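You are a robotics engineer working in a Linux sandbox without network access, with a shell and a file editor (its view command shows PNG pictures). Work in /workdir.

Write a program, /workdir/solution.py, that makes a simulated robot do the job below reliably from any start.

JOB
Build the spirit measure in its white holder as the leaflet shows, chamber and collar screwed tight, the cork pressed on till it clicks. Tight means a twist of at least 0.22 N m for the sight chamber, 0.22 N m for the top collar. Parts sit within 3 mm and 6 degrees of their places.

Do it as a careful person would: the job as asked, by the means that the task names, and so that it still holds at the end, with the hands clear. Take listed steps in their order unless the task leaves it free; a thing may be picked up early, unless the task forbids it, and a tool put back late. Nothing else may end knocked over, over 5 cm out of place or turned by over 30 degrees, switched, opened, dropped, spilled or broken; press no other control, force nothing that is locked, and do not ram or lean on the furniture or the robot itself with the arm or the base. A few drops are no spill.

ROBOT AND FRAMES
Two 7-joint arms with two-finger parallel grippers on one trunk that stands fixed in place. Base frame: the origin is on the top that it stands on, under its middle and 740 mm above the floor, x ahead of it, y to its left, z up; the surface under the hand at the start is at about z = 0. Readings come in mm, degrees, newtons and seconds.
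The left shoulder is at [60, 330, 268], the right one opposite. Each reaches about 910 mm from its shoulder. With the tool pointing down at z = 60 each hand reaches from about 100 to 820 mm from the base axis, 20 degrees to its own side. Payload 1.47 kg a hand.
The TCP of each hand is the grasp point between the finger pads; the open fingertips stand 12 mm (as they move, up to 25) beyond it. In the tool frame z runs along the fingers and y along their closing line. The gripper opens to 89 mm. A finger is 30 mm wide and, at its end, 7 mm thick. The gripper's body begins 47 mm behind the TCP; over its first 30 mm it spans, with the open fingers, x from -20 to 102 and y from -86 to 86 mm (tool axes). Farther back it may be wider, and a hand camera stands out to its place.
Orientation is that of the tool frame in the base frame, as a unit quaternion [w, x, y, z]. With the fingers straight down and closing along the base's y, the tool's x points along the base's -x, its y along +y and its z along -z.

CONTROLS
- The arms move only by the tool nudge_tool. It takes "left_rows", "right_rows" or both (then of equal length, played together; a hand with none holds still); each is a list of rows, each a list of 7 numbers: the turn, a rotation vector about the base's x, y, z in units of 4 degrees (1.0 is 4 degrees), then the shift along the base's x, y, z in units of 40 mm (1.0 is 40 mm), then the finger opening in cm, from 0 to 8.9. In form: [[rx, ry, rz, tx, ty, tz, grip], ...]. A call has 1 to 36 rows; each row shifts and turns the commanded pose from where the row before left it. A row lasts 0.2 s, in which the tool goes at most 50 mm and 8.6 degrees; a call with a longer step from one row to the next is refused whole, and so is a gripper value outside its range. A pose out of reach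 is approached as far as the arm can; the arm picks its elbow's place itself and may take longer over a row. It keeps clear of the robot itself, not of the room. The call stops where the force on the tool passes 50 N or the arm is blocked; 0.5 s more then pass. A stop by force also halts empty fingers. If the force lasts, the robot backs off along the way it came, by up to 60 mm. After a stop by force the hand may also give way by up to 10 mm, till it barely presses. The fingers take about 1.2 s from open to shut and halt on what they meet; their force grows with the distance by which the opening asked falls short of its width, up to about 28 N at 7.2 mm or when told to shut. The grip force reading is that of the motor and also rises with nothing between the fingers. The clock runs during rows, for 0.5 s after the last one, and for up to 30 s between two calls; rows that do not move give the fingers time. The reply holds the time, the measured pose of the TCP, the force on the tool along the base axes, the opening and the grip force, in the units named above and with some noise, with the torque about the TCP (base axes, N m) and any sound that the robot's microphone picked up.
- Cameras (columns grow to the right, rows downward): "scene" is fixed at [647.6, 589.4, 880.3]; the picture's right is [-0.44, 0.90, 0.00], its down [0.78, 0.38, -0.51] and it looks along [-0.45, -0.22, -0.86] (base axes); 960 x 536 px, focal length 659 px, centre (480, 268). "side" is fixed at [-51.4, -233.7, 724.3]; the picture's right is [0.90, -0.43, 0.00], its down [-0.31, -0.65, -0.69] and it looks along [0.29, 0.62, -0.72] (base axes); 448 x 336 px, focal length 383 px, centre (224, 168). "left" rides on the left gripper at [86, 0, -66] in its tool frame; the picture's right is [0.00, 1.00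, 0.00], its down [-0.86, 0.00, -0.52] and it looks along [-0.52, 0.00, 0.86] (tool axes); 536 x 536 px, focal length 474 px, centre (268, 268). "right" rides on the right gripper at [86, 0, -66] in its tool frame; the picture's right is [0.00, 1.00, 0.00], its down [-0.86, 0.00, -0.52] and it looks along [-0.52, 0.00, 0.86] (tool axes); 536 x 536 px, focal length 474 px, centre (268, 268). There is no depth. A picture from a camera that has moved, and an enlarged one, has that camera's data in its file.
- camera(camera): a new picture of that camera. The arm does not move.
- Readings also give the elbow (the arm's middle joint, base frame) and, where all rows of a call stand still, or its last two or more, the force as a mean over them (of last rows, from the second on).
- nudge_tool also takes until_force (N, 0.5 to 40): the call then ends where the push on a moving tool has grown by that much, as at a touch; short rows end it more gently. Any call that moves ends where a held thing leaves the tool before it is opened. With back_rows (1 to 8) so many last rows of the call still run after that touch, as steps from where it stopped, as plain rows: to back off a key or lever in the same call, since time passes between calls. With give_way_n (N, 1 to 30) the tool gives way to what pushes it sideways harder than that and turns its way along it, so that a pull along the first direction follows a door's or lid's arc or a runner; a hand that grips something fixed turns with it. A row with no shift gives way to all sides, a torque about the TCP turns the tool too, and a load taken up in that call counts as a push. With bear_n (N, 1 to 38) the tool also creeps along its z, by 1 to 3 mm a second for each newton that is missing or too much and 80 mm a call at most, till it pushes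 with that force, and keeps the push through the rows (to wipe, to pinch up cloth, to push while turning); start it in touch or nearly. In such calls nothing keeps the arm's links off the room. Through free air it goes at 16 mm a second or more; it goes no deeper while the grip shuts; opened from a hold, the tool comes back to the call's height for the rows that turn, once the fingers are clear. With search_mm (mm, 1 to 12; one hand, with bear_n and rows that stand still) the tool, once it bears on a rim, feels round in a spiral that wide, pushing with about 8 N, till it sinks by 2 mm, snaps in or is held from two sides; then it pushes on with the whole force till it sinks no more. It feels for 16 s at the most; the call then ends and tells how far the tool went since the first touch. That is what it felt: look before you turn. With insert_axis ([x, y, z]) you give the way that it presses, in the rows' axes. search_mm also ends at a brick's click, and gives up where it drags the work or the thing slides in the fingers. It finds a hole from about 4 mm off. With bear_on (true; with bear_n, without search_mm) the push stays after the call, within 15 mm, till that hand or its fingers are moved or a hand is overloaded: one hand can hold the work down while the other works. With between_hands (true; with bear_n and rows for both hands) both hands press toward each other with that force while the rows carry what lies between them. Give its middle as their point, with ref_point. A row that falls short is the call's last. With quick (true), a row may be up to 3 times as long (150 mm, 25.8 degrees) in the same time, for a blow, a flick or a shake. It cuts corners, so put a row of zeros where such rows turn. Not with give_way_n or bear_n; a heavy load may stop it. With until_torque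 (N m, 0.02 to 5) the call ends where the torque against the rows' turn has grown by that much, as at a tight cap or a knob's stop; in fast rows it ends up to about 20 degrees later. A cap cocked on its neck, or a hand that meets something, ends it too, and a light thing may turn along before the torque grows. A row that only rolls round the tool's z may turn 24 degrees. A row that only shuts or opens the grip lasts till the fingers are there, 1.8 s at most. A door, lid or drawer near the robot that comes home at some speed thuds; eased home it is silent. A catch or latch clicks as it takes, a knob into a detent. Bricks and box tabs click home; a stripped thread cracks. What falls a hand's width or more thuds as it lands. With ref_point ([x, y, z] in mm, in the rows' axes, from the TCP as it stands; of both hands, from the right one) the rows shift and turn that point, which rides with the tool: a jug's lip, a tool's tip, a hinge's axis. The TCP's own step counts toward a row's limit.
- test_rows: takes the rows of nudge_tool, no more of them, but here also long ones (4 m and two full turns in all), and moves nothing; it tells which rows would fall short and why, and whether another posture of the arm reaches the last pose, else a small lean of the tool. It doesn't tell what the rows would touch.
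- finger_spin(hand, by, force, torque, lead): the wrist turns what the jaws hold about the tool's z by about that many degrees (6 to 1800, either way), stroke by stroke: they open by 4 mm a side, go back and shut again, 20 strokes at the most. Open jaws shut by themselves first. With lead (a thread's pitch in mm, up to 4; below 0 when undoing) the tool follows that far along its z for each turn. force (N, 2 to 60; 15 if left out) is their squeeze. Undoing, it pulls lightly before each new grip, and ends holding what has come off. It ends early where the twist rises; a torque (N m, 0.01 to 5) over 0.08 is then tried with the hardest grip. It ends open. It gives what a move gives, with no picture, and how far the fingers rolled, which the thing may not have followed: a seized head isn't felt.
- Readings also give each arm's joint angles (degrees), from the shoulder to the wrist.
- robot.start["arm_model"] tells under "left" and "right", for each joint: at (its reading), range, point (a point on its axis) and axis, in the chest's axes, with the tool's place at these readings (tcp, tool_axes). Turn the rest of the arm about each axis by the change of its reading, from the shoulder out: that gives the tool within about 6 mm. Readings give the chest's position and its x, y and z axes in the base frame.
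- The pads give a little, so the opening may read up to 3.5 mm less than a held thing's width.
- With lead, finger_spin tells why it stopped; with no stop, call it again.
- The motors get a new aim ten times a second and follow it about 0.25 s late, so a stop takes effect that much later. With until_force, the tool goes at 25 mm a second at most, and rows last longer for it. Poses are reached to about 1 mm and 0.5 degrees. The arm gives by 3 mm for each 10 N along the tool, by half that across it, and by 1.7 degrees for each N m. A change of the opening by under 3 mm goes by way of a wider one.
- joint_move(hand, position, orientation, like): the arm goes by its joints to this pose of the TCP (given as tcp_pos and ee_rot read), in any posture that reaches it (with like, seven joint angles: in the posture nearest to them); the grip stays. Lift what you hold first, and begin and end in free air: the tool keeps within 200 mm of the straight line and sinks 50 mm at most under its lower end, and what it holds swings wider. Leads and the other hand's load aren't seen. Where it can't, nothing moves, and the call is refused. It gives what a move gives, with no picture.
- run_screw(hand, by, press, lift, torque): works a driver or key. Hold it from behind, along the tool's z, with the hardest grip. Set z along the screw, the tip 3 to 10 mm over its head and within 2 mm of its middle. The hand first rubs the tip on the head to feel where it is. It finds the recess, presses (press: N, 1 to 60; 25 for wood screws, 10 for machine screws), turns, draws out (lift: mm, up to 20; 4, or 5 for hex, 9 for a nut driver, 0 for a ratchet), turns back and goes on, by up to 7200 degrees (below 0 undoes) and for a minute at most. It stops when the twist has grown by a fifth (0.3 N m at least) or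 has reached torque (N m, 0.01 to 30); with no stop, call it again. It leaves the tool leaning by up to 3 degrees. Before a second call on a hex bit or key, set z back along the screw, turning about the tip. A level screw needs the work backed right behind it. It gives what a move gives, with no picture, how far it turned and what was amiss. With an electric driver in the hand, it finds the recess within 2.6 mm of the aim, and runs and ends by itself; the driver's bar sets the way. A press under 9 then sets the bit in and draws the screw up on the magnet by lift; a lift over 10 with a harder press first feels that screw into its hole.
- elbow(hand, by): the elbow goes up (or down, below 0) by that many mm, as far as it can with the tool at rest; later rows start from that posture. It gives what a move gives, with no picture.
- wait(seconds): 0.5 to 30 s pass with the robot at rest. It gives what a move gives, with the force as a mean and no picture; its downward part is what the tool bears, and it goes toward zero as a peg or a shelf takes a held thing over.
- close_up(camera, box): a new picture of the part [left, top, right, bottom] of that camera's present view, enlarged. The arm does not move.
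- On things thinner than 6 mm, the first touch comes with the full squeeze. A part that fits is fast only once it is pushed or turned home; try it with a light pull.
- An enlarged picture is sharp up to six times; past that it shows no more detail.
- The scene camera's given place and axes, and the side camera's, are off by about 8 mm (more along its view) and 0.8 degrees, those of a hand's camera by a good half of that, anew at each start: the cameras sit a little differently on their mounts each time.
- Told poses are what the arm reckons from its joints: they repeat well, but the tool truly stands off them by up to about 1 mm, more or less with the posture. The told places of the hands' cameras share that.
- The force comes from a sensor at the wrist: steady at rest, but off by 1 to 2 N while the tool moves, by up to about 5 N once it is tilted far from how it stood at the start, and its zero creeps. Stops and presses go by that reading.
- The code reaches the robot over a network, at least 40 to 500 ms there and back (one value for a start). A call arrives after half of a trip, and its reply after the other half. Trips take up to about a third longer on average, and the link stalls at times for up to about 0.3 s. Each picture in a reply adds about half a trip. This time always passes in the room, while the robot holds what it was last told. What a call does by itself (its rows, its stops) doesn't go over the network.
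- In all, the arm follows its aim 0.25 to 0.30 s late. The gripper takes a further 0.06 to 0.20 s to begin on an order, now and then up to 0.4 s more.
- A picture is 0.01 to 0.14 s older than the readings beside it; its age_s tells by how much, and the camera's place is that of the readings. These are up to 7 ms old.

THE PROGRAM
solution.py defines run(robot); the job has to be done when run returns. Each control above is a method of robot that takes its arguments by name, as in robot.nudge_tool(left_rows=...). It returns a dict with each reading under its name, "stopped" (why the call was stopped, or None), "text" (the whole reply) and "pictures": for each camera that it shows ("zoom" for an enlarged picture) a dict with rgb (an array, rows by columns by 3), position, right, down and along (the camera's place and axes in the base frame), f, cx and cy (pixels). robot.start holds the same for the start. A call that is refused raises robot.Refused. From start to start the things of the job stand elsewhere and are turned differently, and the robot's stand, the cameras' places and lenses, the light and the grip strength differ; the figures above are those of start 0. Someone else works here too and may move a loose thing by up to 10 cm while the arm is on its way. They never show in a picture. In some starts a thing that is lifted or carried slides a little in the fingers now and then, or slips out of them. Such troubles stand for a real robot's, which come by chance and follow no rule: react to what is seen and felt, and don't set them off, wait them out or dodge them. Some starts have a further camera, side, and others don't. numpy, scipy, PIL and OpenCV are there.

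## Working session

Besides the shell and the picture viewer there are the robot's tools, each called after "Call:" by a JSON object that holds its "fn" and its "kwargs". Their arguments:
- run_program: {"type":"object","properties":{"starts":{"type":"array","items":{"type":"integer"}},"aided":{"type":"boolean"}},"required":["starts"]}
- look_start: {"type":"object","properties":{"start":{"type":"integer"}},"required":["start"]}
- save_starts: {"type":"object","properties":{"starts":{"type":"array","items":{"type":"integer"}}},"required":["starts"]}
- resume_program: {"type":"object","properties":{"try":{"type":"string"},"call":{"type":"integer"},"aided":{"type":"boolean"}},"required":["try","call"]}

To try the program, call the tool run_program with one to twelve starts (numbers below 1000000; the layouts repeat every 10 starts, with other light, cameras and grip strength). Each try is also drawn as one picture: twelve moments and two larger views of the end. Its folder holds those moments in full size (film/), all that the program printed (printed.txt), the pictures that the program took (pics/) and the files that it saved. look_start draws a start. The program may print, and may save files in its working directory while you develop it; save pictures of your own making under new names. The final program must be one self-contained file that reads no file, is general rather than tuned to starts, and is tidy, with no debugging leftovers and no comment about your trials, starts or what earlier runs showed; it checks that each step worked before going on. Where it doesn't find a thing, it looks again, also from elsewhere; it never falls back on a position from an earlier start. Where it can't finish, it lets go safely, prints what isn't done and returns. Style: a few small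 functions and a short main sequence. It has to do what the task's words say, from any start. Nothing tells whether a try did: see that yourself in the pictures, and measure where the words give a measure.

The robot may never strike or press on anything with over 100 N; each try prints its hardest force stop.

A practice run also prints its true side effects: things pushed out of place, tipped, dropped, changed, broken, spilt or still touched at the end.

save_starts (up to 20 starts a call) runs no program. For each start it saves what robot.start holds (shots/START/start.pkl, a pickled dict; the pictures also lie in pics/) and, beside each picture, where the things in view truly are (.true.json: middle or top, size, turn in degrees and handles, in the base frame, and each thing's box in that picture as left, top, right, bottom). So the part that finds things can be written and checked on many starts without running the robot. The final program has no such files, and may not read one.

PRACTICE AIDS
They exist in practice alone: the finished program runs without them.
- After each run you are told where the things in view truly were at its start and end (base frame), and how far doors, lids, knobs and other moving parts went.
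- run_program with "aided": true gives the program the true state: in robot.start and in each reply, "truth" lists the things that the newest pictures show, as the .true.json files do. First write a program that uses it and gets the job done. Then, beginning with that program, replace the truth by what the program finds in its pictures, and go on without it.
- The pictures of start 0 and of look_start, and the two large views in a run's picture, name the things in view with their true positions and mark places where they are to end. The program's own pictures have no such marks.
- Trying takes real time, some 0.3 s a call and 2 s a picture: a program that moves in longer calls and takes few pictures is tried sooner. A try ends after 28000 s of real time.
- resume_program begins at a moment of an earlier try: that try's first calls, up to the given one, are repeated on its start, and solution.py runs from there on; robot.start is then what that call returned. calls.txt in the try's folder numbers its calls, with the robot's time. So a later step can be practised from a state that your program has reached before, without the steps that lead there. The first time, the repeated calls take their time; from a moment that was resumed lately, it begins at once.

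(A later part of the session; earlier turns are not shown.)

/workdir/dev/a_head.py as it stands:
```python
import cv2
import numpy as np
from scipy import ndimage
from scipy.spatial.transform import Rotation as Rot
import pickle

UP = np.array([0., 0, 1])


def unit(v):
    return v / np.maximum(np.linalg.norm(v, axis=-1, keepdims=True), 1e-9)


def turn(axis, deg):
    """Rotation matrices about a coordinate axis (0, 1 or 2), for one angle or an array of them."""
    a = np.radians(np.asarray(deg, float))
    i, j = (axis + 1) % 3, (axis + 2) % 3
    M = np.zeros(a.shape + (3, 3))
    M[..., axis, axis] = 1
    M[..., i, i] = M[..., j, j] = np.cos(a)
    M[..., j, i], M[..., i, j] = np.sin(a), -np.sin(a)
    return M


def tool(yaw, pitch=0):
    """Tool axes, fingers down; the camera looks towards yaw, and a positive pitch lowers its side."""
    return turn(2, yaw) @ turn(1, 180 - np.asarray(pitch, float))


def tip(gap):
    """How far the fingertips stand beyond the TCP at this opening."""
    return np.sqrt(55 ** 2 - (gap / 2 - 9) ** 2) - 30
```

```bash
cd /workdir; wc -l src/*.py; cat tools/mk.sh; cat src/a_head.py src/b_shapes.py src/c_arm.py
```

```text
   67 src/a_head.py
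  181 src/b_shapes.py
  101 src/c_arm.py
   56 src/d_room.py
  129 src/e_hand.py
  157 src/f_eye.py
  159 src/g_find.py
  113 src/h_look.py
  173 src/i_grip.py
  250 src/j_build.py
   94 src/x_dev.py
   15 src/y_resume.py
 1495 total
#!/bin/bash
# mk.sh [extra files]: development build; mk.sh final: the clean program
cd /workdir
if [ "$1" = final ]; then cat src/[a-j]_*.py > solution.py; else cat src/[a-j]_*.py src/x_dev.py "$@" > solution.py; fi
python3 -m py_compile solution.py && python3 -m pyflakes solution.py 2>/dev/null | head
"""Builds the spirit measure in its holder with the left arm and its hand camera. Lengths in mm, angles in degrees."""
from contextlib import suppress
from dataclasses import dataclass, field, replace
from itertools import product

import cv2
import numpy as np
from scipy import ndimage
from scipy.spatial import cKDTree
from scipy.spatial.transform import Rotation as Rot

UP = np.array([0., 0, 1])
PLATE, BOARD, STUB = 6, 10, 18  # heights of the holder's plate or the mat, the drying board, and its stubs or blocks
MAST = 85  # the radius of the robot's mast at its foot
TIGHT = .3  # N m
SURE, LIKELY = .5, .37  # shares of a thing's edges that a picture has to show
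ATTEMPTS = 14
norm = np.linalg.norm


class Trouble(Exception):
    """A step did not go as it should."""


class NoWay(Trouble):
    """The arm cannot get to a pose."""


SETBACKS = Trouble, ValueError  # the latter where a picture or a plan leaves nothing to compute with


def unit(v):
    return v / np.maximum(norm(v, axis=-1, keepdims=True), 1e-9)


def turn(axis, deg):
    """Rotation matrices about a coordinate axis (0, 1 or 2), for one angle or an array of them."""
    a = np.radians(np.asarray(deg, float))
    i, j = (axis + 1) % 3, (axis + 2) % 3
    M = np.zeros(a.shape + (3, 3))
    M[..., axis, axis] = 1
    M[..., i, i] = M[..., j, j] = np.cos(a)
    M[..., j, i], M[..., i, j] = np.sin(a), -np.sin(a)
    return M


def spin(vector):
    return Rot.from_rotvec(vector, degrees=True).as_matrix()


def heading(v):
    return np.degrees(np.arctan2(v[1], v[0]))


def lean(R):
    """The angle between a frame's z and the vertical."""
    return np.degrees(np.arccos(np.clip(R[..., 2, 2], -1, 1)))


def grid(*axes):
    return np.stack(np.meshgrid(*axes, indexing='ij'), -1).reshape(-1, len(axes)).astype(float)


def short(have, want):
    """A cost that grows from 0 to 1 as a margin shrinks from what is wanted to nothing."""
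    return np.maximum(0, 1 - have / want) ** 2


# ---------------------------------------------------------------- the things of the job

class Shape:
    """A solid made of an outline of (radius, height) turned about z, and of boxes between two corners.

    Bands are painted circles, sheer is how much of the ground's colour shows in it from afar, and rolls are turns
    about z in which it looks much the same.
    """

    def __init__(self, outline=(), boxes=(), bands=(), sheer=.08, rolls=(0,)):
        self.outline, self.boxes = np.reshape(outline, (-1, 2)), np.sort(np.reshape(boxes, (-1, 2, 3)), 1)
        self.circles, self.sheer, self.rolls = np.vstack([self.outline, np.reshape(bands, (-1, 2))]), sheer, rolls
        self.section = np.zeros((300, 100), np.uint8)
        if len(outline):
            cv2.fillPoly(self.section, [np.round((self.outline + [0, 2]) * 4).astype(np.int32)], 1)
            self.section = cv2.erode(self.section, np.ones((3, 3)))
        self.rims = Shape.edges(self, np.array([300., 0, 0]), 2)[0]
        P = grid(*(np.arange(a + .6, b, 2.1) for a, b in zip(self.rims.min(0), self.rims.max(0))))
        self.cloud = np.random.default_rng(0).permutation(P[Shape.inside(self, P)])
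        self.middle, self.height = self.cloud.mean(0) * UP, self.rims[:, 2].max()
        self.size = 2 * norm(self.rims - self.middle, axis=1).max()

    def inside(self, P):
        r, z = np.minimum(np.hypot(P[..., 0], P[..., 1]) * 4 + .5, 99), np.clip(P[..., 2] * 4 + 8.5, 0, 299)
        hit = self.section[z.astype(int), r.astype(int)] > 0
        for low, high in self.boxes:
            hit |= np.all((P > low + .2) & (P < high - .2), -1)
        return hit

    def edges(self, eye, pace):
        """Points on the rims, creases and side contours as seen from eye, and the edges' directions there."""
        P, T, lines = [], [], []
        for r, z in self.circles[self.circles[:, 0] > 0]:
            ring = turn(2, np.linspace(0, 360, int(6.3 * r / pace) + 3, endpoint=False))
            P.append(r * ring[..., 0] + z * UP)
            T.append(ring[..., 1])
        for (r, z), (r2, z2) in zip(self.outline[:-1], self.outline[1:]):
            if z2 - z > 2.5 and r > 0:
                aside = np.degrees(np.arccos(np.clip((r + (r2 - r) / (z2 - z) * (eye[2] - z)) / norm(eye[:2]), -1, 1)))
                sides = turn(2, heading(eye) + aside * np.array([1, -1]))[..., 0]
                lines += [(r * u + z * UP, r2 * u + z2 * UP) for u in sides]
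        for box, axis, i, j in product(self.boxes, range(3), (0, 1), (0, 1)):
            lines += [[box[np.roll([k, i, j], axis), [0, 1, 2]] for k in (0, 1)]] * (2 if len(self.outline) else 1)
        for a, b in lines:
            n = int(norm(b - a) / pace) + 1
            P.append(a + (np.arange(n)[:, None] + .5) / n * (b - a))
            T.append(np.tile(unit(b - a), (n, 1)))
        return np.vstack(P), np.vstack(T)


class Coil(Shape):
    """A spring of round wire with flat end turns."""

    def __init__(self, radius, wire, turns, height):
        self.radius, self.wire = radius, wire
        self.turns, self.rise = (0, .6, turns - .6, turns), (wire, wire, height - wire, height - wire)
        inner, outer = radius - wire, radius + wire
        super().__init__([(inner, 0), (outer, 0), (outer, height), (inner, height)], (), (), .3, range(0, 360, 60))

    def inside(self, P):
        t = np.arctan2(P[..., 1:2], P[..., :1]) / (2 * np.pi) + np.arange(self.turns[-1] + 1)
        above = np.abs(P[..., 2:] - np.interp(t, self.turns, self.rise, -9, -9)).min(-1)
        return np.hypot(norm(P[..., :2], axis=-1) - self.radius, above) < self.wire - .1

    def edges(self, eye, pace):
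        """The wire's contours, set closer on the end turns, which alone tell one turn from the next."""
        step, last = pace / (6.3 * self.radius), self.turns[-1] - 1
        t = np.r_[0:1:step / 2, 1:last:step * 1.5, last:last + 1:step / 2]
        P = self.radius * turn(2, 360 * t)[..., 0] + np.interp(t, self.turns, self.rise)[:, None] * UP
        T = unit(np.gradient(P, axis=0))
        side = self.wire * unit(np.cross(T, eye - P))
        return np.vstack([P + side, P - side]), np.vstack([T, T])


@dataclass
class Hold:
    """A way to grip a part: across this width, between two heights on it, and so far aside of its axis.

    A leaning tool has the part near its fingers' lower edge or, to reach farther, near their upper edge (-1).
    A part that lies close along something can be taken by its ends instead.
    """

    width: float
    low: float
    high: float
    squeeze: float = 8
    aside: float = 0
    edge: int = 1
    ends: bool = False

    @property
    def opening(self):
        return self.width + (5.5 if self.aside else 15)


@dataclass(eq=False)
class Thing:
    """A shape with its foot at p and the axes R, and what the job needs to know of it."""

    name: str
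    shape: Shape
    tint: tuple = ()  # mean lightness, redness and greenness against the table's, and the spread of the lightness
    rests: tuple = ()  # the tilts and rolls in which it can lie, besides upright
    holds: tuple = (Hold(0, 0, 0),)
    seat: float = 0  # the height of its foot when built in
    base: 'Thing' = None  # what it goes onto or into
    fixing: str = ''
    p: np.ndarray = None
    R: np.ndarray = field(default_factory=lambda: np.eye(3))
    squash: np.ndarray = field(default_factory=lambda: np.ones(3))

    def __post_init__(self):
        self.hold, self.loose = self.holds[0], self.fixing in ('thread', 'click')

    def world(self, P):
        return P * self.squash @ self.R.T + self.p

    def local(self, P):
        return (P - self.p) @ self.R / self.squash

    @property
    def middle(self):
        return self.world(self.shape.middle)

    @property
    def floor(self):
        return self.world(self.shape.rims)[:, 2].min()

    @property
    def top(self):
        return self.world(self.shape.rims)[:, 2].max()


def washer(outer, inner, height, bevel):
    return Shape([(inner + bevel, 0), (outer - .4, 0), (outer, .4), (outer, height - .4), (outer - .4, height),
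                  (inner + bevel, height), (inner, height - bevel), (inner, bevel)])


def make_holder():
    half = [[(5.1, 13, 6), (29.8, 33.8, 18.9)], [(-29.8, 13, 6), (-5.1, 33.8, 18.9)],
            [(13.1, 5.1, 6), (29.8, 13, 18.9)], [(-11.5, 49.5, 0), (11.5, 71.7, 3.2)]]
    whole = [[(-39.5, -49.5, 0), (39.5, 49.5, 6)], [(-29.8, -13, 6), (-13.1, 13, 18.9)]]
    boxes = np.vstack([whole, half, np.multiply(half, [1, -1, 1])])
    return Thing('holder', Shape(boxes=boxes, rolls=(0, 180)), (.15, .13, 0, .15))


def make_parts(holder):
    """The parts in the leaflet's order."""
    shape = Shape([(0, 0), (11, 0), (12, 1), (12, 14), (10.8, 14), (10.8, 27), (19, 30), (19, 40), (14.4, 40),
                   (14.4, 58.4), (12.8, 60), (9.8, 60), (8.6, 58.8), (8.6, 45), (0, 45)],
                  [[(-3.2, -38.8, 0), (3.2, 38.8, 7.2)], [(0, -3.2, 0), (31.8, 3.2, 7.2)]], rolls=(0, 90, 180, 270))
    rests = [(76, 180), (103, 40), (103, -40)]
    body = Thing('valve body', shape, (-.2, .09, -.02, .28), rests, [Hold(28.8, 40, 60)], 6, holder)

    shape = Coil(6.5, 1, 6.85, 26)
    spring = Thing('spring', shape, (-.41, .07, -.01, .27), [(90, 0)], [Hold(15, 15, 26, 4)], 52, body)

    shape = Shape([(0, 0), (3, 0), (4, 1.2), (4, 20), (9, 20), (9, 31.2), (2.9, 33), (2.9, 48.5), (1.8, 50), (0, 50)])
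    plunger = Thing('plunger', shape, (-.02, .16, 0, .15), [(90, 0)], [Hold(18, 20, 31, 4)], 58, spring)

    shape = Shape([(15.1, 0), (19.1, 0), (19.1, 50), (14.4, 50), (14.4, 66.4), (12.8, 68), (10.5, 68), (10.5, 46),
                   (15.1, 46)], bands=[(19.2, 2), (19.2, 3.6), (19.2, 45), (19.2, 46.6)], sheer=.5)
    rests = [(90, 0), (180, 0)]
    chamber = Thing('sight chamber', shape, (-.19, .07, .01, .15), rests, [Hold(38.2, 28, 50)], 52, body, 'thread')

    shape, holds = washer(19.6, 15.05, 6, .8), [Hold(39.2, -7.3, 6, 1.4), Hold(4.5, -1, 6, 4.5, 17.3)]
    lower_seal = Thing('lower seal', shape, (-.56, 1, -.31, .14), [(20, 0)], holds, 46, body, 'rubber')
    upper_seal = Thing('upper seal', shape, lower_seal.tint, lower_seal.rests, holds, 102, chamber, 'rubber')

    shape = Shape([(15.5, 0), (20, 0), (20, 19), (19, 20), (7, 20), (7, 52), (5.5, 54), (0, 54), (0, 16), (15.5, 16)])
    rests = [(90, 0), (112, 0)]
    collar = Thing('top collar', shape, (-.82, .1, -.01, .2), rests, [Hold(40, 1.5, 19)], 108, chamber, 'thread')

    shape = washer(22, 7.6, 11, 1)
    ring = Thing('size ring', shape, (-.28, -.6, .03, .18), [(20, 0)], [Hold(44, 0, 11, 6)], 128, collar)

    shape, rests = Shape([(7.5, 0), (13, 0), (10.85, 26), (7.5, 26)]), [(95, 0), (180, 0)]
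    cork = Thing('cork', shape, (-.47, .44, .02, .31), rests, [Hold(25.3, 1.5, 26)], 139.4, collar, 'click')
    return [body, spring, plunger, lower_seal, chamber, upper_seal, collar, ring, cork]


# ---------------------------------------------------------------- the arm

def tool(yaw, pitch=0):
    """Tool axes, fingers down; the camera looks towards yaw, and a positive pitch lowers its side."""
    return turn(2, yaw) @ turn(1, 180 - np.asarray(pitch, float))


def tip(gap):
    """How far the fingertips stand beyond the TCP at this opening."""
    return np.sqrt(55 ** 2 - (gap / 2 - 9) ** 2) - 30


def retreat(R):
    """The way out of a grasp: up, and back along a leaning tool."""
    return unit(UP - R[:, 2])


def gripper(gap):
    """Spheres (x, y, z, radius) in the tool frame that cover the gripper at this opening."""
    y, z = gap / 2, tip(gap)
    half = [(x, y + 3.5, z - d, 3.5) for x in (-11.5, -4, 4, 11.5) for d in (3.5, 11, 20, 34)]
    half += [(0, y + 6, z - 15, 7.5), (0, y + 6, z - 28, 7.5), (0, y + 11, z - 46, 13),
             (0, 42 + .39 * gap, -46 - .25 * gap, 13), (0, 24, -75, 30), (0, 15, -110, 37),
             (-42, 6, -90, 17), (-42, 6, -112, 17)]
    middle = [(87, 0, -80, 20), (55, 0, -105, 12), (0, 0, -150, 45), (0, 0, -200, 45), (0, 0, -247, 48)]
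    return np.vstack([half, np.multiply(half, [1, -1, 1, 1]), middle])


class Arm:
    """Kinematics of one arm, from the model that the robot gives."""

    def __init__(self, start, side):
        model = start['arm_model'][side]
        self.range = np.array(model['range'])
        R, t, points, axes = np.eye(3), np.array(start['chest position'], float), [], []
        for p, a, at in zip(np.array(model['point']), unit(np.array(model['axis'])), model['at']):
            points.append(R @ p + t)
            axes.append(R @ a)
            R, t = R @ spin(-a * at), t + R @ (p - spin(-a * at) @ p)
        self.shoulder, self.upper, self.fore = points[1], points[3] - points[1], points[5] - points[3]
        self.hand, self.axes = R @ model['tcp'] + t - points[5], np.round(R @ np.array(model['tool_axes']).T)
        self.sign = np.round(np.sum(axes, axis=1))

    def frames(self, q):
        """Shoulder axis, elbow, wrist, TCP and tool axes for joint angles q."""
        Rs = [np.eye(3)]
        for i in range(7):
            Rs.append(Rs[-1] @ turn(2 - i % 2, q[..., i] * self.sign[i]))
        elbow = self.shoulder + Rs[3] @ self.upper
        wrist = elbow + Rs[4] @ self.fore
        return Rs[1][..., 1], elbow, wrist, wrist + Rs[6] @ self.hand, Rs[7] @ self.axes

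    def postures(self, p, R):
        """Joint angles for a tool pose with the elbow up and the wrist unflipped, in steps of the last joint."""
        def slant(v):
            return np.degrees(np.arctan2(v[..., 0], v[..., 2]))
        q7, found = np.arange(-171., 172, 2), []
        R6 = R @ self.axes.T @ turn(2, -q7)
        d = p - R6 @ self.hand - self.shoulder
        a, b, span, d = norm(self.upper), norm(self.fore), norm(d, axis=1), unit(d)
        with np.errstate(invalid='ignore', divide='ignore'):
            q4 = np.degrees(np.arccos((span ** 2 - a * a - b * b) / (2 * a * b))) + slant(self.upper) - slant(self.fore)
            bend = q4 - slant(self.upper + turn(1, q4) @ self.fore)
            along = np.sum(d * R6[..., 1], 1, keepdims=True)
            across = unit(R6[..., 1] - along * d)
            c = -along / np.tan(np.radians(bend))[:, None] / np.sqrt(1 - along ** 2)
            for side, k in product((1, -1), (1, -1)):
                e = c * across + side * np.sqrt(1 - c * c) * np.cross(d, across)
                R4 = np.stack([e, np.cross(d, e), d], -1) @ turn(1, bend)
                S, W = R4 @ turn(1, -q4), R4.transpose(0, 2, 1) @ R6
                q123 = np.degrees([np.arctan2(k * S[:, 1, 2], k * S[:, 0, 2]), k * np.arccos(S[:, 2, 2]),
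                                   np.arctan2(k * S[:, 2, 1], -k * S[:, 2, 0])])
                q56 = np.degrees([np.arctan2(-W[:, 0, 1], W[:, 1, 1]), np.arctan2(-W[:, 2, 0], W[:, 2, 2])])
                found.append(np.vstack([q123, q4, q56, q7]).T * self.sign)
            q = np.vstack(found)
            q = q[np.all((q > self.range[:, 0]) & (q < self.range[:, 1]), 1)]
        return q[np.all(np.abs(q[:, [1, 2, 4]]) < [72, 60, 85], 1)]

    def own_gap(self, q):
        """Room to spare between the hand and the arm's own column and shoulder."""
        side, _, wrist, p, R = self.frames(q)
        spots = [[0, 0, 0], [0, 55, -60], [0, -55, -60], [86, 0, -66], [0, 0, -110], [0, 0, -170], [0, 0, -247]]
        P = np.concatenate([p[:, None] + spots @ R.transpose(0, 2, 1), wrist[:, None]], 1) - self.shoulder
        column = norm(P * [1, 1, 0] + np.maximum(P, 0) * UP, axis=2)
        bulge = norm(P + 80 * side[:, None], axis=2) + 10
        return (np.minimum(column, bulge) - [84, 80, 80, 90, 120, 120, 125, 140]).min(1)

    def strain(self, q):
        """How awkward postures are: near a joint's end or the arm's own body, or with the elbow low or far aside."""
        room = np.minimum(q - self.range[:, 0], self.range[:, 1] - q)
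        return (4 * short(room, np.array([25, 25, 25, 15, 20, 20, 25])).sum(1) + 4 * short(self.own_gap(q), 30)
                + short(self.frames(q)[1][:, 2] - 420, 100) + (q[:, [2, 4]] ** 2).sum(1) / 70 ** 2)

    def effort(self, p, R):
        """The strain of the easiest posture for a tool pose."""
        return self.strain(self.postures(p, R)).min(initial=30)


# ---------------------------------------------------------------- the room
```

```bash
cd /workdir; cat src/d_room.py src/e_hand.py src/f_eye.py
```

```text
CELLS = grid(np.arange(-200, 760, 2), np.arange(-400, 1000, 2), [0]).reshape(480, 700, 3)


def cell(P):
    """Where the places P lie in a chart of the table."""
    return tuple(np.clip(np.round((P[..., k] - CELLS[0, 0, k]) / 2), 0, CELLS.shape[k] - 1).astype(int) for k in (0, 1))


def distance_to(chart):
    return 2 * ndimage.distance_transform_edt(~chart) if chart.any() else np.full(chart.shape, 999.)


def broad(chart, width):
    """The patches of a chart that are at least so wide."""
    return chart & (distance_to(distance_to(~chart) > width / 2) < .72 * width)


def footprint(thing, margin):
    chart = np.zeros(CELLS.shape[:2], bool)
    chart[cell(thing.world(thing.shape.cloud))] = True
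    return ndimage.binary_fill_holes(distance_to(chart) <= margin)


class Room:
    """What the arms must keep clear of: the known things, the robot's mast, and whatever is not seen to be flat.

    The unknown is taken to rise like a steep hill from its edge, up to the leaflet's height. Something broad may be
    such a leaflet: it rises from its front edge only, and is given a wide berth at its sides.
    """

    def __init__(self, things):
        self.things, self.bare = things, np.zeros(CELLS.shape[:2], bool)
        self.chart(self.bare)

    def known(self, *but):
        return [thing for thing in self.things if thing not in but and thing.p is not None]

    def chart(self, flat):
        for thing in self.known():
            flat = flat | footprint(thing, 10 + 3 * np.clip(thing.floor, 0, 8))
        tall = np.cumsum(broad(~flat & (np.cumsum(flat, 0) > 0), 176), 0) > 0
        behind = ndimage.maximum_filter1d(2.6 * np.cumsum(tall, 0), 71, 1)
        self.inland = np.maximum(distance_to(flat), behind) - distance_to(~flat | (behind > 0))

    def gap(self, P, *but):
        """About how far the points P are from anything but the table and the things named."""
        z = P[..., 2]
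        gap = np.maximum((z - 1.4 * self.inland[cell(P)]) / 1.72, z - 275)
        gap = np.minimum(gap, np.maximum(norm(P[..., :2], axis=-1) - np.where(z < 130, MAST, 35), z - 900))
        clouds = [thing.world(thing.shape.cloud) for thing in self.known(*but)]
        if clouds:
            tree = cKDTree(np.vstack(clouds), balanced_tree=False)
            gap = np.minimum(gap, tree.query(P, eps=.1, distance_upper_bound=110)[0] - 1.5)
        return gap



class Hand:
    """One arm's moves. While the hand holds a part, that part's pose follows the tool."""

    def __init__(self, robot, side, room):
        self.robot, self.side, self.room, self.arm = robot, side, room, Arm(robot.start, side)
        self.held, self.grip, self.heard, self.whim = None, 89., '', 0
        self.note(robot.start)
        self.aim = self.p, self.R

    def stands(self, p, R):
        if self.held:
            self.held.p, self.held.R = p + R @ self.R.T @ (self.held.p - self.p), R @ self.R.T @ self.held.R
        self.p, self.R = p, R

    def note(self, reply):
        def reading(name):
            return np.array(reply[f'{self.side}_{name}'], float)
        self.stands(reading('tcp_pos'), Rot.from_quat(np.roll(reading('ee_rot'), -1)).as_matrix())
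        self.q, self.gap = reading('joint angles'), float(reading('finger_gap'))
        self.heard += str(reply.get('heard') or '')
        return reply

    def call(self, control, **args):
        try:
            return self.note(getattr(self.robot, control)(**args))
        except self.robot.Refused as why:
            raise NoWay(f'the arm would not go: {why}')

    def rows(self, p, R, pace):
        shift, roll = p - self.aim[0], Rot.from_matrix(R @ self.aim[1].T).as_rotvec(degrees=True)
        n = int(np.clip(np.ceil(max(norm(shift) / pace, norm(roll) / 6)), 1, 36))
        return {self.side + '_rows': [[*(roll / n / 4).tolist(), *(shift / n / 40).tolist(), self.grip / 10]] * n}

    def glide(self, p, R=None, pace=25., **options):
        """Moves in a straight line by pace mm a row; tells whether it got there without a stop."""
        R = self.aim[1] if R is None else R
        reply = self.call('nudge_tool', **self.rows(p, R, pace), **options)
        arrived = not reply['stopped'] and norm(self.p - p) < 4
        self.aim = (p, R) if arrived else (self.p, self.R)
        return arrived

    def verdict(self, p, R):
        """What the robot says of a straight move to this pose."""
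        return self.robot.test_rows(**self.rows(p, R, 25))['text']

    def jaws(self, opening):
        if opening != self.grip:
            self.grip = float(np.clip(opening, 0, 89))
            self.glide(self.aim[0])

    def spare(self, q):
        """The least distance from the room of the forearm, the gripper and what it holds, for each posture."""
        _, elbow, wrist, p, R = self.arm.frames(q)
        S = gripper(self.gap)
        if self.held:
            rims = (self.held.world(self.held.shape.rims) - self.p) @ self.R
            S = np.vstack([S, np.pad(rims[::len(rims) // 60 + 1], ((0, 0), (0, 1)))])
        links = np.stack([wrist, (2 * wrist + elbow) / 3, (wrist + 2 * elbow) / 3, elbow], 1)
        P = np.concatenate([p[:, None] + S[:, :3] @ R.transpose(0, 2, 1), links], 1)
        gaps = np.minimum(self.room.gap(P, self.held), P[..., 2] - 65) - np.r_[S[:, 3], 70, 55, 60, 70]
        return np.minimum(gaps.min(1), self.arm.own_gap(q) + 25)

    def raised(self, q, by):
        p, R = self.arm.frames(q)[3:]
        high = self.arm.postures(p + by * retreat(R), R)
        high = high[np.abs(high - q).max(1) < 60]
        return high[np.argmin(self.arm.strain(high) + np.abs(high - q).sum(1) / 30)] if by and len(high) else q

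    def route(self, goal):
        """Postures to pass on the way to goal: no higher than the room demands, and over the open middle if need be."""
        middle = np.r_[np.clip((self.q[0] + goal[0]) / 2, -50, 25), -15, 0, 110, 0, 85, (self.q[6] + goal[6]) / 2]
        for detour, (a, b) in product(([], [middle]), sorted(product((0, 40, 90, 150, 230), repeat=2), key=sum)):
            stops = [self.raised(self.q, a), *detour, self.raised(goal, b)]
            if all(self.spare(np.linspace(*leg, 40)).min() > 14 for leg in zip(stops, stops[1:])):
                return stops[not a:] + [goal] * (b > 0)
        raise NoWay('no clear way for the arm')

    def travel(self, goal, p, R):
        """Goes by the joints to the tool pose p, R in the posture goal."""
        for stop in self.route(goal):
            legs = int(np.max(np.abs(stop - self.q) / [50, 40, 50, 40, 50, 50, 120])) + 1
            for q in np.linspace(self.q, stop, legs + 1)[1:]:
                pose = (p, R) if np.allclose(q, goal) else self.arm.frames(q)[3:]
                reply = self.call('joint_move', hand=self.side, position=pose[0].tolist(), like=q.tolist(),
                                  orientation=np.roll(Rot.from_matrix(pose[1]).as_quat(), 1).tolist())
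                self.aim = (self.p, self.R) if reply['stopped'] else pose
                if reply['stopped']:
                    raise Trouble(f"the arm was stopped: {reply['stopped']}")

    def clearance(self, poses, *but):
        """The gripper's least distance from the room in each tool pose; only the fingertips may come near the table."""
        S = gripper(self.gap)
        P = np.array([p + S[:, :3] @ R.T for p, R in poses])
        return (np.minimum(self.room.gap(P, *but), P[..., 2] + 10 * (S[:, 3] < 8)) - S[:, 3]).min(1)

    def rank(self, poses, costs, rise, target):
        """Sorts tool poses by cost, room and ease; gives each one's index and a posture rise mm before it."""
        way_in = [(p + k * rise * retreat(R), R) for p, R in poses for k in (0, .12, .3, .6, 1)]
        room, ranked = self.clearance(way_in, target).reshape(-1, 5).min(1), []
        for i in np.flatnonzero((room > 1) & np.isfinite(costs)):
            p, R = poses[i]
            low, high = self.arm.postures(p, R), self.arm.postures(p + rise * retreat(R), R)
            low, high = (q[self.arm.own_gap(q) > 0] for q in (low, high))
            if len(low) and len(high):
                cost = (self.arm.strain(low) + np.abs(high[:, None] - low).sum(2) / 80).min(1)
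                cost += self.arm.strain(high) + np.abs(high - self.q).sum(1) / 400 + costs[i] + 8 * short(room[i], 14)
                ranked.append((cost.min(), i, high[cost.argmin()]))
        return [entry[1:] for entry in sorted(ranked, key=lambda entry: entry[0])]

    def go(self, poses, costs=0, rise=0., target=None):
        """Travels to rise mm above the best of these tool poses that the arm can enter; gives its index.

        The hand's whim varies the choice, so that a step that has failed is not repeated just as it was.
        """
        costs, near = costs + np.random.default_rng(self.whim).random(len(poses)) * min(self.whim, 3), False
        for i, q in self.rank(poses, costs, rise, target)[:25]:
            p, R = poses[i]
            if near and 'no clear posture' in self.verdict(p, R):
                continue
            try:
                self.travel(q, p + rise * retreat(R), R)
            except NoWay:
                continue
            near = True
            if not rise or 'short' not in self.verdict(p + 6 * R[:, 2], R):
                return i
        raise NoWay('the arm cannot get there')


# ---------------------------------------------------------------- the hand camera

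CAMERA_AT, CAMERA_AXES = np.array([86.3, 0, -66.3]), turn(1, -31.06) @ turn(2, 90)  # in the tool frame
TINTS = np.array([[1 / 3, 1 / 3, 1 / 3], [1, 0, -1], [-.5, 1, -.5]], np.float32).T  # lightness, redness, greenness


def sample(image, U):
    """Reads an image at the pixels U (rows by columns by 2)."""
    return cv2.remap(image, U.astype(np.float32), None, cv2.INTER_LINEAR, borderMode=cv2.BORDER_REPLICATE)


def unhidden(P, eye, solids):
    """Which points can be seen from eye past these solids."""
    rays = P[:, None] + unit(eye - P)[:, None] * np.r_[.5:8:.5, 8:100:1.5][:, None]
    seen = np.ones(len(P), bool)
    for solid in solids:
        near = seen & (norm(np.cross(solid.middle - P, unit(eye - P)), axis=1) < solid.shape.size / 2)
        if solid.shape.sheer < .5:
            seen[near] = ~solid.shape.inside(solid.local(rays[near])).any(1)
    return seen


class View:
    """A picture of the hand camera. Its mount is that camera's shift and turn from the told place."""

    def __init__(self, picture, hand, mount):
        self.rgb, self.f, self.centre = picture['rgb'], picture['f'], np.array([picture['cx'], picture['cy']]) - .5
        self.at, self.axes, self.mount = hand.p + hand.R @ CAMERA_AT, hand.R @ CAMERA_AXES, mount
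        y, z = hand.gap / 2, tip(hand.gap)
        finger = [[(-15, y, z - 39), (15, y + 7.5, z)], [(-9, y + 3, z - 62), (9, y + 16, z - 12)]]
        shapes = [Shape(boxes=np.multiply(finger, [1, side, 1])) for side in (1, -1)]
        self.fingers = [Thing('finger', shape, p=hand.p, R=hand.R) for shape in shapes]
        self.shades = cv2.GaussianBlur(np.log(self.rgb.astype(np.float32) + 25), (0, 0), 1.1)
        self.slopes = [cv2.Sobel(self.shades, -1, *order, scale=1 / 8) for order in ((1, 0), (0, 1))]

    @property
    def eye(self):
        return self.at + self.axes @ self.mount[:3]

    def project(self, P, change=np.zeros(6)):
        v = ((P - self.at) @ self.axes - self.mount[:3] - change[:3]) @ spin(self.mount[3:] + change[3:])
        return v[..., :2] / np.maximum(v[..., 2:], 1) * self.f + self.centre

    def shows(self, U):
        return np.all((U > 2) & (U < np.array(self.rgb.shape[1::-1]) - 3), -1)

    def outline(self, things, others, pace):
        """The edge points of things that should show here, and the edges' normals in the picture."""
        edges = [thing.shape.edges(thing.local(self.eye), pace) for thing in things]
        P = np.vstack([thing.world(points) for thing, (points, _) in zip(things, edges)])
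        T = np.vstack([tangents @ thing.R.T for thing, (_, tangents) in zip(things, edges)])
        U = self.project(P)
        along = self.project(P + T) - U
        keep = self.shows(U) & (norm(along, axis=1) > .3 * np.median(norm(along, axis=1)))
        keep[keep] = unhidden(P[keep], self.eye, [*things, *others, *self.fingers])
        return P[keep], unit(along[keep])[:, ::-1] * [1, -1]

    def redness(self, thing, others):
        """How much redder than blue the picture is where a thing should show."""
        P = thing.world(thing.shape.cloud)
        P = P[unhidden(P, self.eye, [*others, *self.fingers])]
        return np.mean(sample(self.shades, self.project(P)[None]) @ TINTS[:, 1]) if len(P) else 0

    def crossings(self, U, N, reach):
        """Offsets and strengths of the clearest picture edges met along the normals N within reach pixels of U."""
        steps = np.arange(-reach, reach + .1, .5)
        gx, gy = (sample(slope, U[:, None] + steps[:, None] * N[:, None]) for slope in self.slopes)
        nx, ny = N.T[..., None, None]
        e = np.maximum(((gx * nx + gy * ny) ** 2 - 2 * (gy * nx - gx * ny) ** 2).sum(2), 0) + 1e-9
        peaks = e / (e + .012 ** 2) * np.sqrt(e / ndimage.maximum_filter1d(e, 17))
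        peaks *= e == ndimage.maximum_filter1d(e, 5)
        best = np.argsort(-peaks, 1)[:, :7]
        return steps[best], np.take_along_axis(peaks, best, 1)


def settle(J, offsets, strengths, spread, now, tries):
    """The change of parameters that lays most model points on picture edges, and how well each point then lies."""
    prior = 1 / np.maximum(spread, 1e-4) ** 2
    steps = np.random.default_rng(0).normal(size=(tries, len(spread))) * spread * (np.arange(tries) > 0)[:, None]
    for blur in np.geomspace(max(np.abs(offsets).max() / 6, 2.5), 1.3, 14):
        pull = strengths * np.exp(-.5 * ((offsets - (steps @ J.T)[..., None]) / blur) ** 2)
        weight = 1 / (pull.sum(2) + .15) / 9
        H = (J.T * (pull.sum(2) * weight)[:, None]) @ J + np.diag(prior)
        steps = np.linalg.solve(H, (((pull * offsets).sum(2) * weight) @ J - prior * now)[..., None])[..., 0]
    lie = pull.max(2)
    best = np.argmax(lie.mean(1) - .004 * ((steps + now) ** 2 * prior).sum(1))
    return steps[best], lie[best]


def fit(things, views, spread, others=(), axes=np.eye(3), loose=np.zeros(6)):
    """Shifts and turns things as one till their edges lie on those in the views; gives the share that was matched.

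    spread says how far they may be off along and about the given axes, loose the same of the camera's mount.
    Of several views each may also drift a little, as the arm stands off its told pose.
    """
    def moved(P, x):
        return (P - pivot) @ spin(axes @ x[3:6]).T + pivot + axes @ x[:3]
    spread = np.r_[spread, loose, np.full(2 * len(views), .35 * (len(views) > 1))]
    total, lie = np.zeros(len(spread)), [0]
    for reach, tries in ((50, 40), (14, 1), (6, 1)):
        pivot, rows = things[0].world((things[0].hold.low + things[0].hold.high) / 2 * UP), []
        for view, which in zip(views, np.eye(len(views))):
            P, N = view.outline(things, others, max(.7, max(thing.shape.size for thing in things) / 60))
            if len(P) > 20:
                U, drift = view.project(P), np.kron(which, N) * view.f / norm(pivot - view.eye)
                slopes = [np.sum((view.project(moved(P, x), x[6:]) - U) * N, 1) * 100 for x in np.eye(12) / 100]
                J, U = np.c_[np.transpose(slopes), drift], U + N * (drift @ total[12:, None])
                rows.append((J, *view.crossings(U, N, min(reach, 6 + int(2.5 * norm(J * spread, axis=1).max())))))
        if not rows:
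            return 0.
        x, lie = settle(*map(np.vstack, zip(*rows)), spread, total, tries)
        total += x
        views[0].mount += x[6:12]
        for thing in things:
            thing.p, thing.R = moved(thing.p, x), spin(axes @ x[3:6]) @ thing.R
    return float(np.mean(lie))


class Eye:
    """Takes the hand camera's pictures."""

    def __init__(self, hand):
        self.hand, self.mount, self.seen, self.offsets = hand, np.zeros(6), {}, np.zeros((0, 7))
        self.lens, self.misses = hand.robot.start['pictures'][hand.side], 0

    def view(self, picture):
        """Takes in a picture, and the tool's pose from its place, which is off the TCP by constant amounts."""
        axes = np.transpose([picture['right'], picture['down'], picture['along']])
        R = Rot.from_matrix(axes @ CAMERA_AXES.T).as_matrix()
        self.offsets = np.vstack([self.offsets, np.c_[np.eye(3), R, picture['position'] - self.hand.p]])
        constants = np.linalg.lstsq(self.offsets[:, :6], self.offsets[:, 6], rcond=None)[0]
        self.hand.stands(picture['position'] - self.offsets[-3:, :6] @ constants, R)
        return View(picture, self.hand, self.mount)

    def wide(self):
        return self.view(self.hand.robot.camera(camera=self.hand.side)['pictures'][self.hand.side])

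    def close(self, P, size):
        """A picture enlarged on what lies within size mm around P."""
        v = (P - self.hand.p - self.hand.R @ CAMERA_AT) @ self.hand.R @ CAMERA_AXES - self.mount[:3]
        half = np.clip(self.lens['f'] * size / 2 / v[2], 45, self.lens['cx'])
        middle = np.clip(self.lens['cx'] + self.lens['f'] * v[:2] / v[2], half, 2 * self.lens['cx'] - half)
        box = np.r_[middle - half, middle + half].astype(int).tolist()
        return self.view(self.hand.robot.close_up(camera=self.hand.side, box=box)['pictures']['zoom'])

    def blocked(self, thing, poses):
        """A cost for each tool pose that grows as the camera's line to a thing comes near something else."""
        rays = np.reshape([p + R @ CAMERA_AT for p, R in poses], (-1, 3)) - thing.middle
        lines = thing.middle + np.linspace(.25, 1, 16)[:, None, None] * rays
        return 6 * short(np.maximum(self.hand.room.gap(lines, thing).min(0), 0), 15)

    def facing(self, P, R, distance):
        """The tool pose with axes R that has P straight ahead of the camera."""
        return P - R @ (CAMERA_AT + distance * CAMERA_AXES[:, 2]), R
```

```bash
cd /workdir; cat src/g_find.py src/h_look.py
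```

```text
# ---------------------------------------------------------------- finding things on the table

class Overview:
    """A wide view from above, sorted into bare table, colours against the table's, edges by direction, and changes."""

    def __init__(self, view, earlier, table):
        self.view, self.tint = view, view.shades @ TINTS - table
        shades, near = view.shades - np.median(view.shades - earlier, (0, 1)), np.ones((5, 5))
        self.changed = np.maximum(shades - cv2.dilate(earlier, near), cv2.erode(earlier, near) - shades).max(2) > .06
        smooth, (gx, gy) = cv2.GaussianBlur(self.tint, (0, 0), 1.2), view.slopes
        alike = (norm(smooth[..., 1:], axis=2) < .04) & ((gx ** 2 + gy ** 2).mean(2) < .016 ** 2)
        self.tint[..., 0] -= np.median(smooth[alike, 0]) if alike.sum() > 20000 else 0
        patches = ndimage.label(alike & (np.abs(self.tint[..., 0] + .12) < .48))[0]
        self.bare = (np.bincount(patches.ravel()) > 6000)[patches] & (patches > 0)
        self.open = np.ones(alike.shape, np.uint8)
        for finger in view.fingers:
            rims = view.project(finger.world(finger.shape.rims)).astype(np.int32)
            cv2.fillConvexPoly(self.open, cv2.convexHull(rims), 0)
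        self.open = cv2.erode(self.open, np.ones((15, 15)), borderValue=0) > 0
        ridges = []
        for nx, ny, _ in turn(2, np.arange(0, 180, 15))[..., 1].astype(np.float32):
            e = np.maximum(((gx * nx + gy * ny) ** 2 - 2 * (gy * nx - gx * ny) ** 2).sum(2), 0) + 1e-9
            ridges.append(cv2.GaussianBlur(e / (e + .03 ** 2) * np.sqrt(e / cv2.dilate(e, np.ones((5, 5)))), (0, 0), 1))
        self.ridges = np.int8((ridges - cv2.GaussianBlur(np.mean(ridges, 0), (0, 0), 4)) * self.open * 100)

    def erase(self, thing):
        """Takes a known thing's edges, and all of it that stands above a plate's height, out of the search."""
        solid, shown = thing.world(thing.shape.cloud), np.zeros(self.open.shape, np.uint8)
        shown.flat[self.pixels(np.vstack([self.view.outline([thing], (), 1)[0], solid[solid[:, 2] > PLATE + 1]]))] = 1
        shown = cv2.dilate(shown, np.ones((5, 5))) > 0
        self.ridges[:, shown] = 0
        self.changed[shown] &= not thing.base

    def pixels(self, spots, P=np.zeros((1, 3))):
        """Flat indices of the pixels that show the points P about each of the spots."""
        view, side = self.view, len(self.open)
        axes = view.axes @ spin(view.mount[3:])
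        x, y, z = np.float32((spots - view.eye) @ axes).T[..., None] + np.float32(P @ axes).T[:, None]
        column, row = (np.clip(k * (view.f / z) + side / 2, 0, side - 1).astype(np.int32) for k in (x, y))
        return row * side + column


class Survey:
    """Charts of the table made from several overviews, and a search for things in them."""

    def __init__(self, pairs, base):
        near = CELLS[np.abs(norm(CELLS - base * [1, 1, 0] - [20, 0, 0], axis=2) - 110) < 20]
        shades = [sample(view.shades, view.project(near)[None])[0, view.shows(view.project(near))] for view, _ in pairs]
        self.views, self.known = [Overview(*pair, np.median(np.vstack(shades) @ TINTS, 0)) for pair in pairs], []
        self.chart()

    def learn(self, *things):
        self.known += things
        for view, thing in product(self.views, things):
            view.erase(thing)

    def chart(self):
        self.bare, mat, wood = np.zeros((3, *CELLS.shape[:2]), bool)
        for view in self.views:
            at = view.pixels(CELLS.reshape(-1, 3)).reshape(mat.shape)
            seen, (light, red, green) = view.open.take(at), view.tint.reshape(-1, 3).T.take(at, 1)
            self.bare |= seen & view.bare.take(at)
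            mat |= seen & (green > .25) & (red < .2)
            wood |= seen & (red > .4) & (light > -.35)
        self.mat, self.wood = (broad(ndimage.binary_closing(patch, iterations=5), 56) for patch in (mat, wood))

    def showing(self, spots, P):
        """Each view, the spots that it shows, and its pixels of the points P about them."""
        for view in self.views:
            seen = view.open.take(view.pixels(spots, P.mean(0)[None]))[:, 0]
            yield view, seen, view.pixels(spots[seen], P)

    def colours(self, spots, P):
        """Mean lightness, redness and greenness at the points P about each spot, and the spread of the lightness."""
        total, count = np.zeros((len(spots), 4)), np.full((len(spots), 1), .001)
        for view, seen, at in self.showing(spots, P):
            tint = view.tint.reshape(-1, 3).take(at, 0)
            total[seen] += np.c_[tint.mean(1), tint[..., 0].std(1)]
            count[seen] += 1
        return total / count

    def edginess(self, spots, P, T):
        total, count = np.zeros(len(spots)), np.full(len(spots), .4)
        for view, seen, at in self.showing(spots, P):
            way = np.round(heading((T @ view.view.axes).T) / 15).astype(np.int32) % 12
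            total[seen] += view.ridges.take(at + way * view.open.size).mean(1) / 100
            count[seen] += 1
        return total / count

    def change(self, spots, P):
        """The share of the points P about each spot that look otherwise than in an earlier survey."""
        total, count = np.zeros(len(spots)), np.full(len(spots), .001)
        for view, seen, at in self.showing(spots, P):
            total[seen] += view.changed.take(at).mean(1)
            count[seen] += 1
        return total / count

    def spots(self, thing):
        """Points where a thing may rest, on the table or on something low, and whether it is level around them."""
        level, raised = self.bare | self.mat | self.wood, np.where(self.wood, BOARD, PLATE * self.mat)
        free, studded = ~self.bare & (norm(CELLS, axis=2) > MAST), self.wood.copy()
        for other in self.known:
            level |= footprint(other, 6)
            if not other.base:
                raised[footprint(other, 2)], studded[footprint(other, 2)] = PLATE, True
            elif other.fixing != 'rubber' or thing.fixing == 'rubber':
                free &= ~footprint(other, 4)
        free &= distance_to(level) < thing.shape.size / 2
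        return np.vstack([(CELLS + raised[..., None] * UP)[free], CELLS[free & studded] + STUB * UP]), level

    def search(self, thing):
        """The places where a thing seems to rest, best first, each with its likeliest poses there."""
        def likeness(P, T, bulk):
            off_colour = norm((self.colours(spots, bulk) - tints) / allowed, axis=1)
            return hint + self.edginess(spots, P, T) - .01 * off_colour ** 2
        (spots, level), (_, red, _, mottle), found = self.spots(thing), np.abs(thing.tint), []
        around = (thing.shape.size / 2 + 8) * turn(2, np.arange(0, 360, 15))[..., 0]
        tints = thing.tint + thing.shape.sheer * self.colours(spots, around) * [0, 1, 1, 0]
        allowed = .16, .04 + .15 * red, .02 + .08 * red, .06 + .2 * mottle
        _, _, P, T, bulk, _ = next(attitudes(thing))
        hint = .2 * level[cell(spots[:, None] + around)].mean(1) + .3 * self.change(spots, bulk)
        keep = np.argsort(self.bare[cell(spots[:, None] + bulk / 2)].mean(1) - likeness(P, T, bulk))[:2000]
        spots, hint, tints = spots[keep], hint[keep], tints[keep]
        for tilt, R, P, T, bulk, foot in attitudes(thing):
            score = likeness(P, T, bulk) - .3 * self.bare[cell(spots[:, None] + bulk)].mean(1) - .03 * (tilt > 0)
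            for _ in range(4):
                spot = spots[score.argmax()]
                found.append((score.max(), spot, spot + foot, R))
                score[norm(spots - spot, axis=1) < 20] = -9
        return gather(found)


def attitudes(thing):
    """For each way that a thing can rest on a spot: its tilt, axes, edges, their directions, its bulk and its foot."""
    shape, eye = thing.shape, np.array([1., 0, 480])
    for tilt, roll in [(0, 0), *thing.rests]:
        model = Thing('', shape, R=turn(1, tilt) @ turn(2, roll), p=np.zeros(3))
        model.p = -UP * model.floor - model.middle * [1, 1, 0]
        P, T = Shape.edges(shape, model.local(eye), 1)
        P, T = model.world(P), T @ model.R.T
        keep = np.random.default_rng(0).permutation(np.flatnonzero(np.abs(T[:, 2]) < .7))[:600]
        keep = keep[unhidden(P[keep], eye, [model])][:int(shape.size / 2) + 45]
        ways = max(24, int(shape.size / 2)) if len(shape.boxes) or tilt % 180 else 1
        for Q in turn(2, np.linspace(0, 360, ways, endpoint=False)):
            yield tilt, Q @ model.R, P[keep] @ Q.T, T[keep] @ Q.T, model.world(shape.cloud[:40]) @ Q.T, Q @ model.p


def gather(found):
    """Groups scored poses by place, and keeps at each place a few that differ in their axis or their height."""
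    places = []
    for score, spot, p, R in sorted(found, key=lambda entry: -entry[0]):
        poses = next((poses for at, _, poses in places if norm(at - spot) < 20), None)
        if poses is None:
            places.append((spot, score, [(p, R)]))
        elif len(poses) < 5 and all(R[:, 2] @ Q[:, 2] < .95 or abs(p[2] - q[2]) > 5 for q, Q in poses):
            poses.append((p, R))
    return places


# ---------------------------------------------------------------- looking

STATIONS = [(220, 125), (450, 88), (250, 78), (440, 52), (250, 26), (440, 17),
            (440, -18), (250, -26), (440, -53), (330, -72), (200, -105)]  # distance and bearing from the arm's base


def overviews(eye):
    """Wide views from stations on two arcs about the arm's base, each with what was first seen from there.

    After a search that was in vain, the stations are shifted.
    """
    pairs, offset = [], 12 * (eye.misses % 2)
    for radius, bearing in STATIONS:
        spot = eye.hand.arm.shoulder * [1, 1, 0] + turn(2, bearing + offset)[:, 0] * (radius + 3 * offset)
        poses = [eye.facing(spot, tool(yaw, -28), 480) for yaw in range(0, 360, 30)]
        poses = eye.seen.get((bearing, offset), [poses])[0]
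        with suppress(NoWay):
            pose, view = poses[eye.hand.go(poses)], eye.wide()
            pairs.append((view, eye.seen.setdefault((bearing, offset), ([pose], view.shades))[1]))
    if len(pairs) < 3:
        raise Trouble('the table cannot be looked over')
    return pairs


def look_round(eye, thing, distances, size=0):
    """Close views of a thing, each from another side, and from farther off where there is no room."""
    views, ways = [], grid(range(0, 360, 30), (0, -20, 20), (0, 70, 160))
    costs = np.abs(ways[:, 1]) / 12 + ways[:, 2] / 14
    for distance in distances:
        poses = [eye.facing(thing.middle, tool(yaw, pitch), distance + farther) for yaw, pitch, farther in ways]
        chosen = eye.hand.go(poses, costs + eye.blocked(thing, poses))
        views.append(eye.close(thing.middle, max(size, thing.shape.size + 22)))
        costs = costs + 40 * short(np.abs((ways[:, 0] - ways[chosen, 0] + 180) % 360 - 180), 100)
    return views


def best_fit(thing, poses, views, others, spread, **options):
    """Fits a thing from each pose and look-alike roll, and leaves it where most edges speak for it; gives the match."""
    for share in (1, .5):
        tried = []
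        for (p, R), roll in product(poses, thing.shape.rolls):
            thing.p, thing.R = p, R @ turn(2, roll)
            match = fit([thing], views, np.multiply(spread, share), others, thing.R, **options)
            shown = sum(len(view.outline([thing], others, 1)[0]) for view in views)
            tried.append((max(match - LIKELY, 0) * shown * (thing.floor > -8) + match, match, thing.p, thing.R))
        _, match, thing.p, thing.R = max(tried, key=lambda entry: entry[0])
        poses = [(thing.p, thing.R)]
    return match


def freedom(part, shift, rise, tilt):
    """A spread for fitting a part along its own axes."""
    return [shift, shift, rise, tilt, tilt, 30 if isinstance(part.shape, Coil) else 4 * (len(part.shape.boxes) > 0)]


def upright(part):
    """The least turn that stands a part upright."""
    return Rot.align_vectors([UP], [part.R[:, 2]])[0].as_matrix()


def rest(part):
    """Takes a part that is nearly upright, or nearly at one of the levels that things rest on, to be so."""
    if lean(part.R) < 3:
        part.R = upright(part) @ part.R
    off = min(np.array([0, PLATE, BOARD, STUB]) - part.floor, key=abs)
    part.p = part.p + UP * off * (abs(off) < 2.5)


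def propped(part, poses):
    """Poses like the given ones, but tipped or raised, as of a part that has fallen onto or against something."""
    for (p, R), angle, lift in product(poses, (0, -25, 25), (0, 12)):
        tipped = spin(angle * unit(np.cross(UP, R[:, 2]))) @ R
        if R[2, 2] ** 2 < .99 or not angle:
            yield p + (R - tipped) @ part.shape.middle + lift * UP, tipped


def inspect(eye, part, poses, others, thorough):
    """Looks at a part from two sides, where it is thought to be in one of these poses; gives the match."""
    part.p, part.R = poses[0]
    views = look_round(eye, part, (300, 300))
    match = best_fit(part, poses, views, others, freedom(part, 3, 3, 5))
    if match < SURE and thorough:
        match = best_fit(part, [(part.p, part.R), *propped(part, poses)], views, others, freedom(part, 4, 4, 9))
    rest(part)
    return match


def find_holder(eye, holder, survey):
    """Finds the holder, and on it how the camera truly sits on the hand."""
    for _, _, poses in survey.search(holder)[:3]:
        holder.p, holder.R = poses[0]
        views = look_round(eye, holder, (210, 260, 210, 260)) + [overview.view for overview in survey.views]
        if best_fit(holder, poses, views, [], [3, 3, 0, 0, 0, 3], loose=[3, 3, 7, .4, .4, .4]) > LIKELY:
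            return survey.chart()
        eye.mount[:], holder.p = 0, None
    raise Trouble('the holder was not found')


def find_part(eye, part, survey, trusted):
    """Finds a part where it last was or where the survey suggests; a trusted one that shows unmoved is left at that."""
    places, found = [poses for _, _, poses in survey.search(part)[:6]], [(SURE - .04, None, part.R)]
    if part.p is not None:
        if trusted and any(norm(p - part.p) < 4 and R[:, 2] @ part.R[:, 2] > .9 for p, R in sum(places[:2], [])):
            return
        places.insert(0, [(part.p, part.R)])
    for rank, poses in enumerate(places):
        with suppress(NoWay):
            found.append((inspect(eye, part, poses, survey.known, rank < 3), part.p, part.R))
        if found[-1][0] > SURE:
            break
    _, part.p, part.R = max(found, key=lambda entry: entry[0])
```

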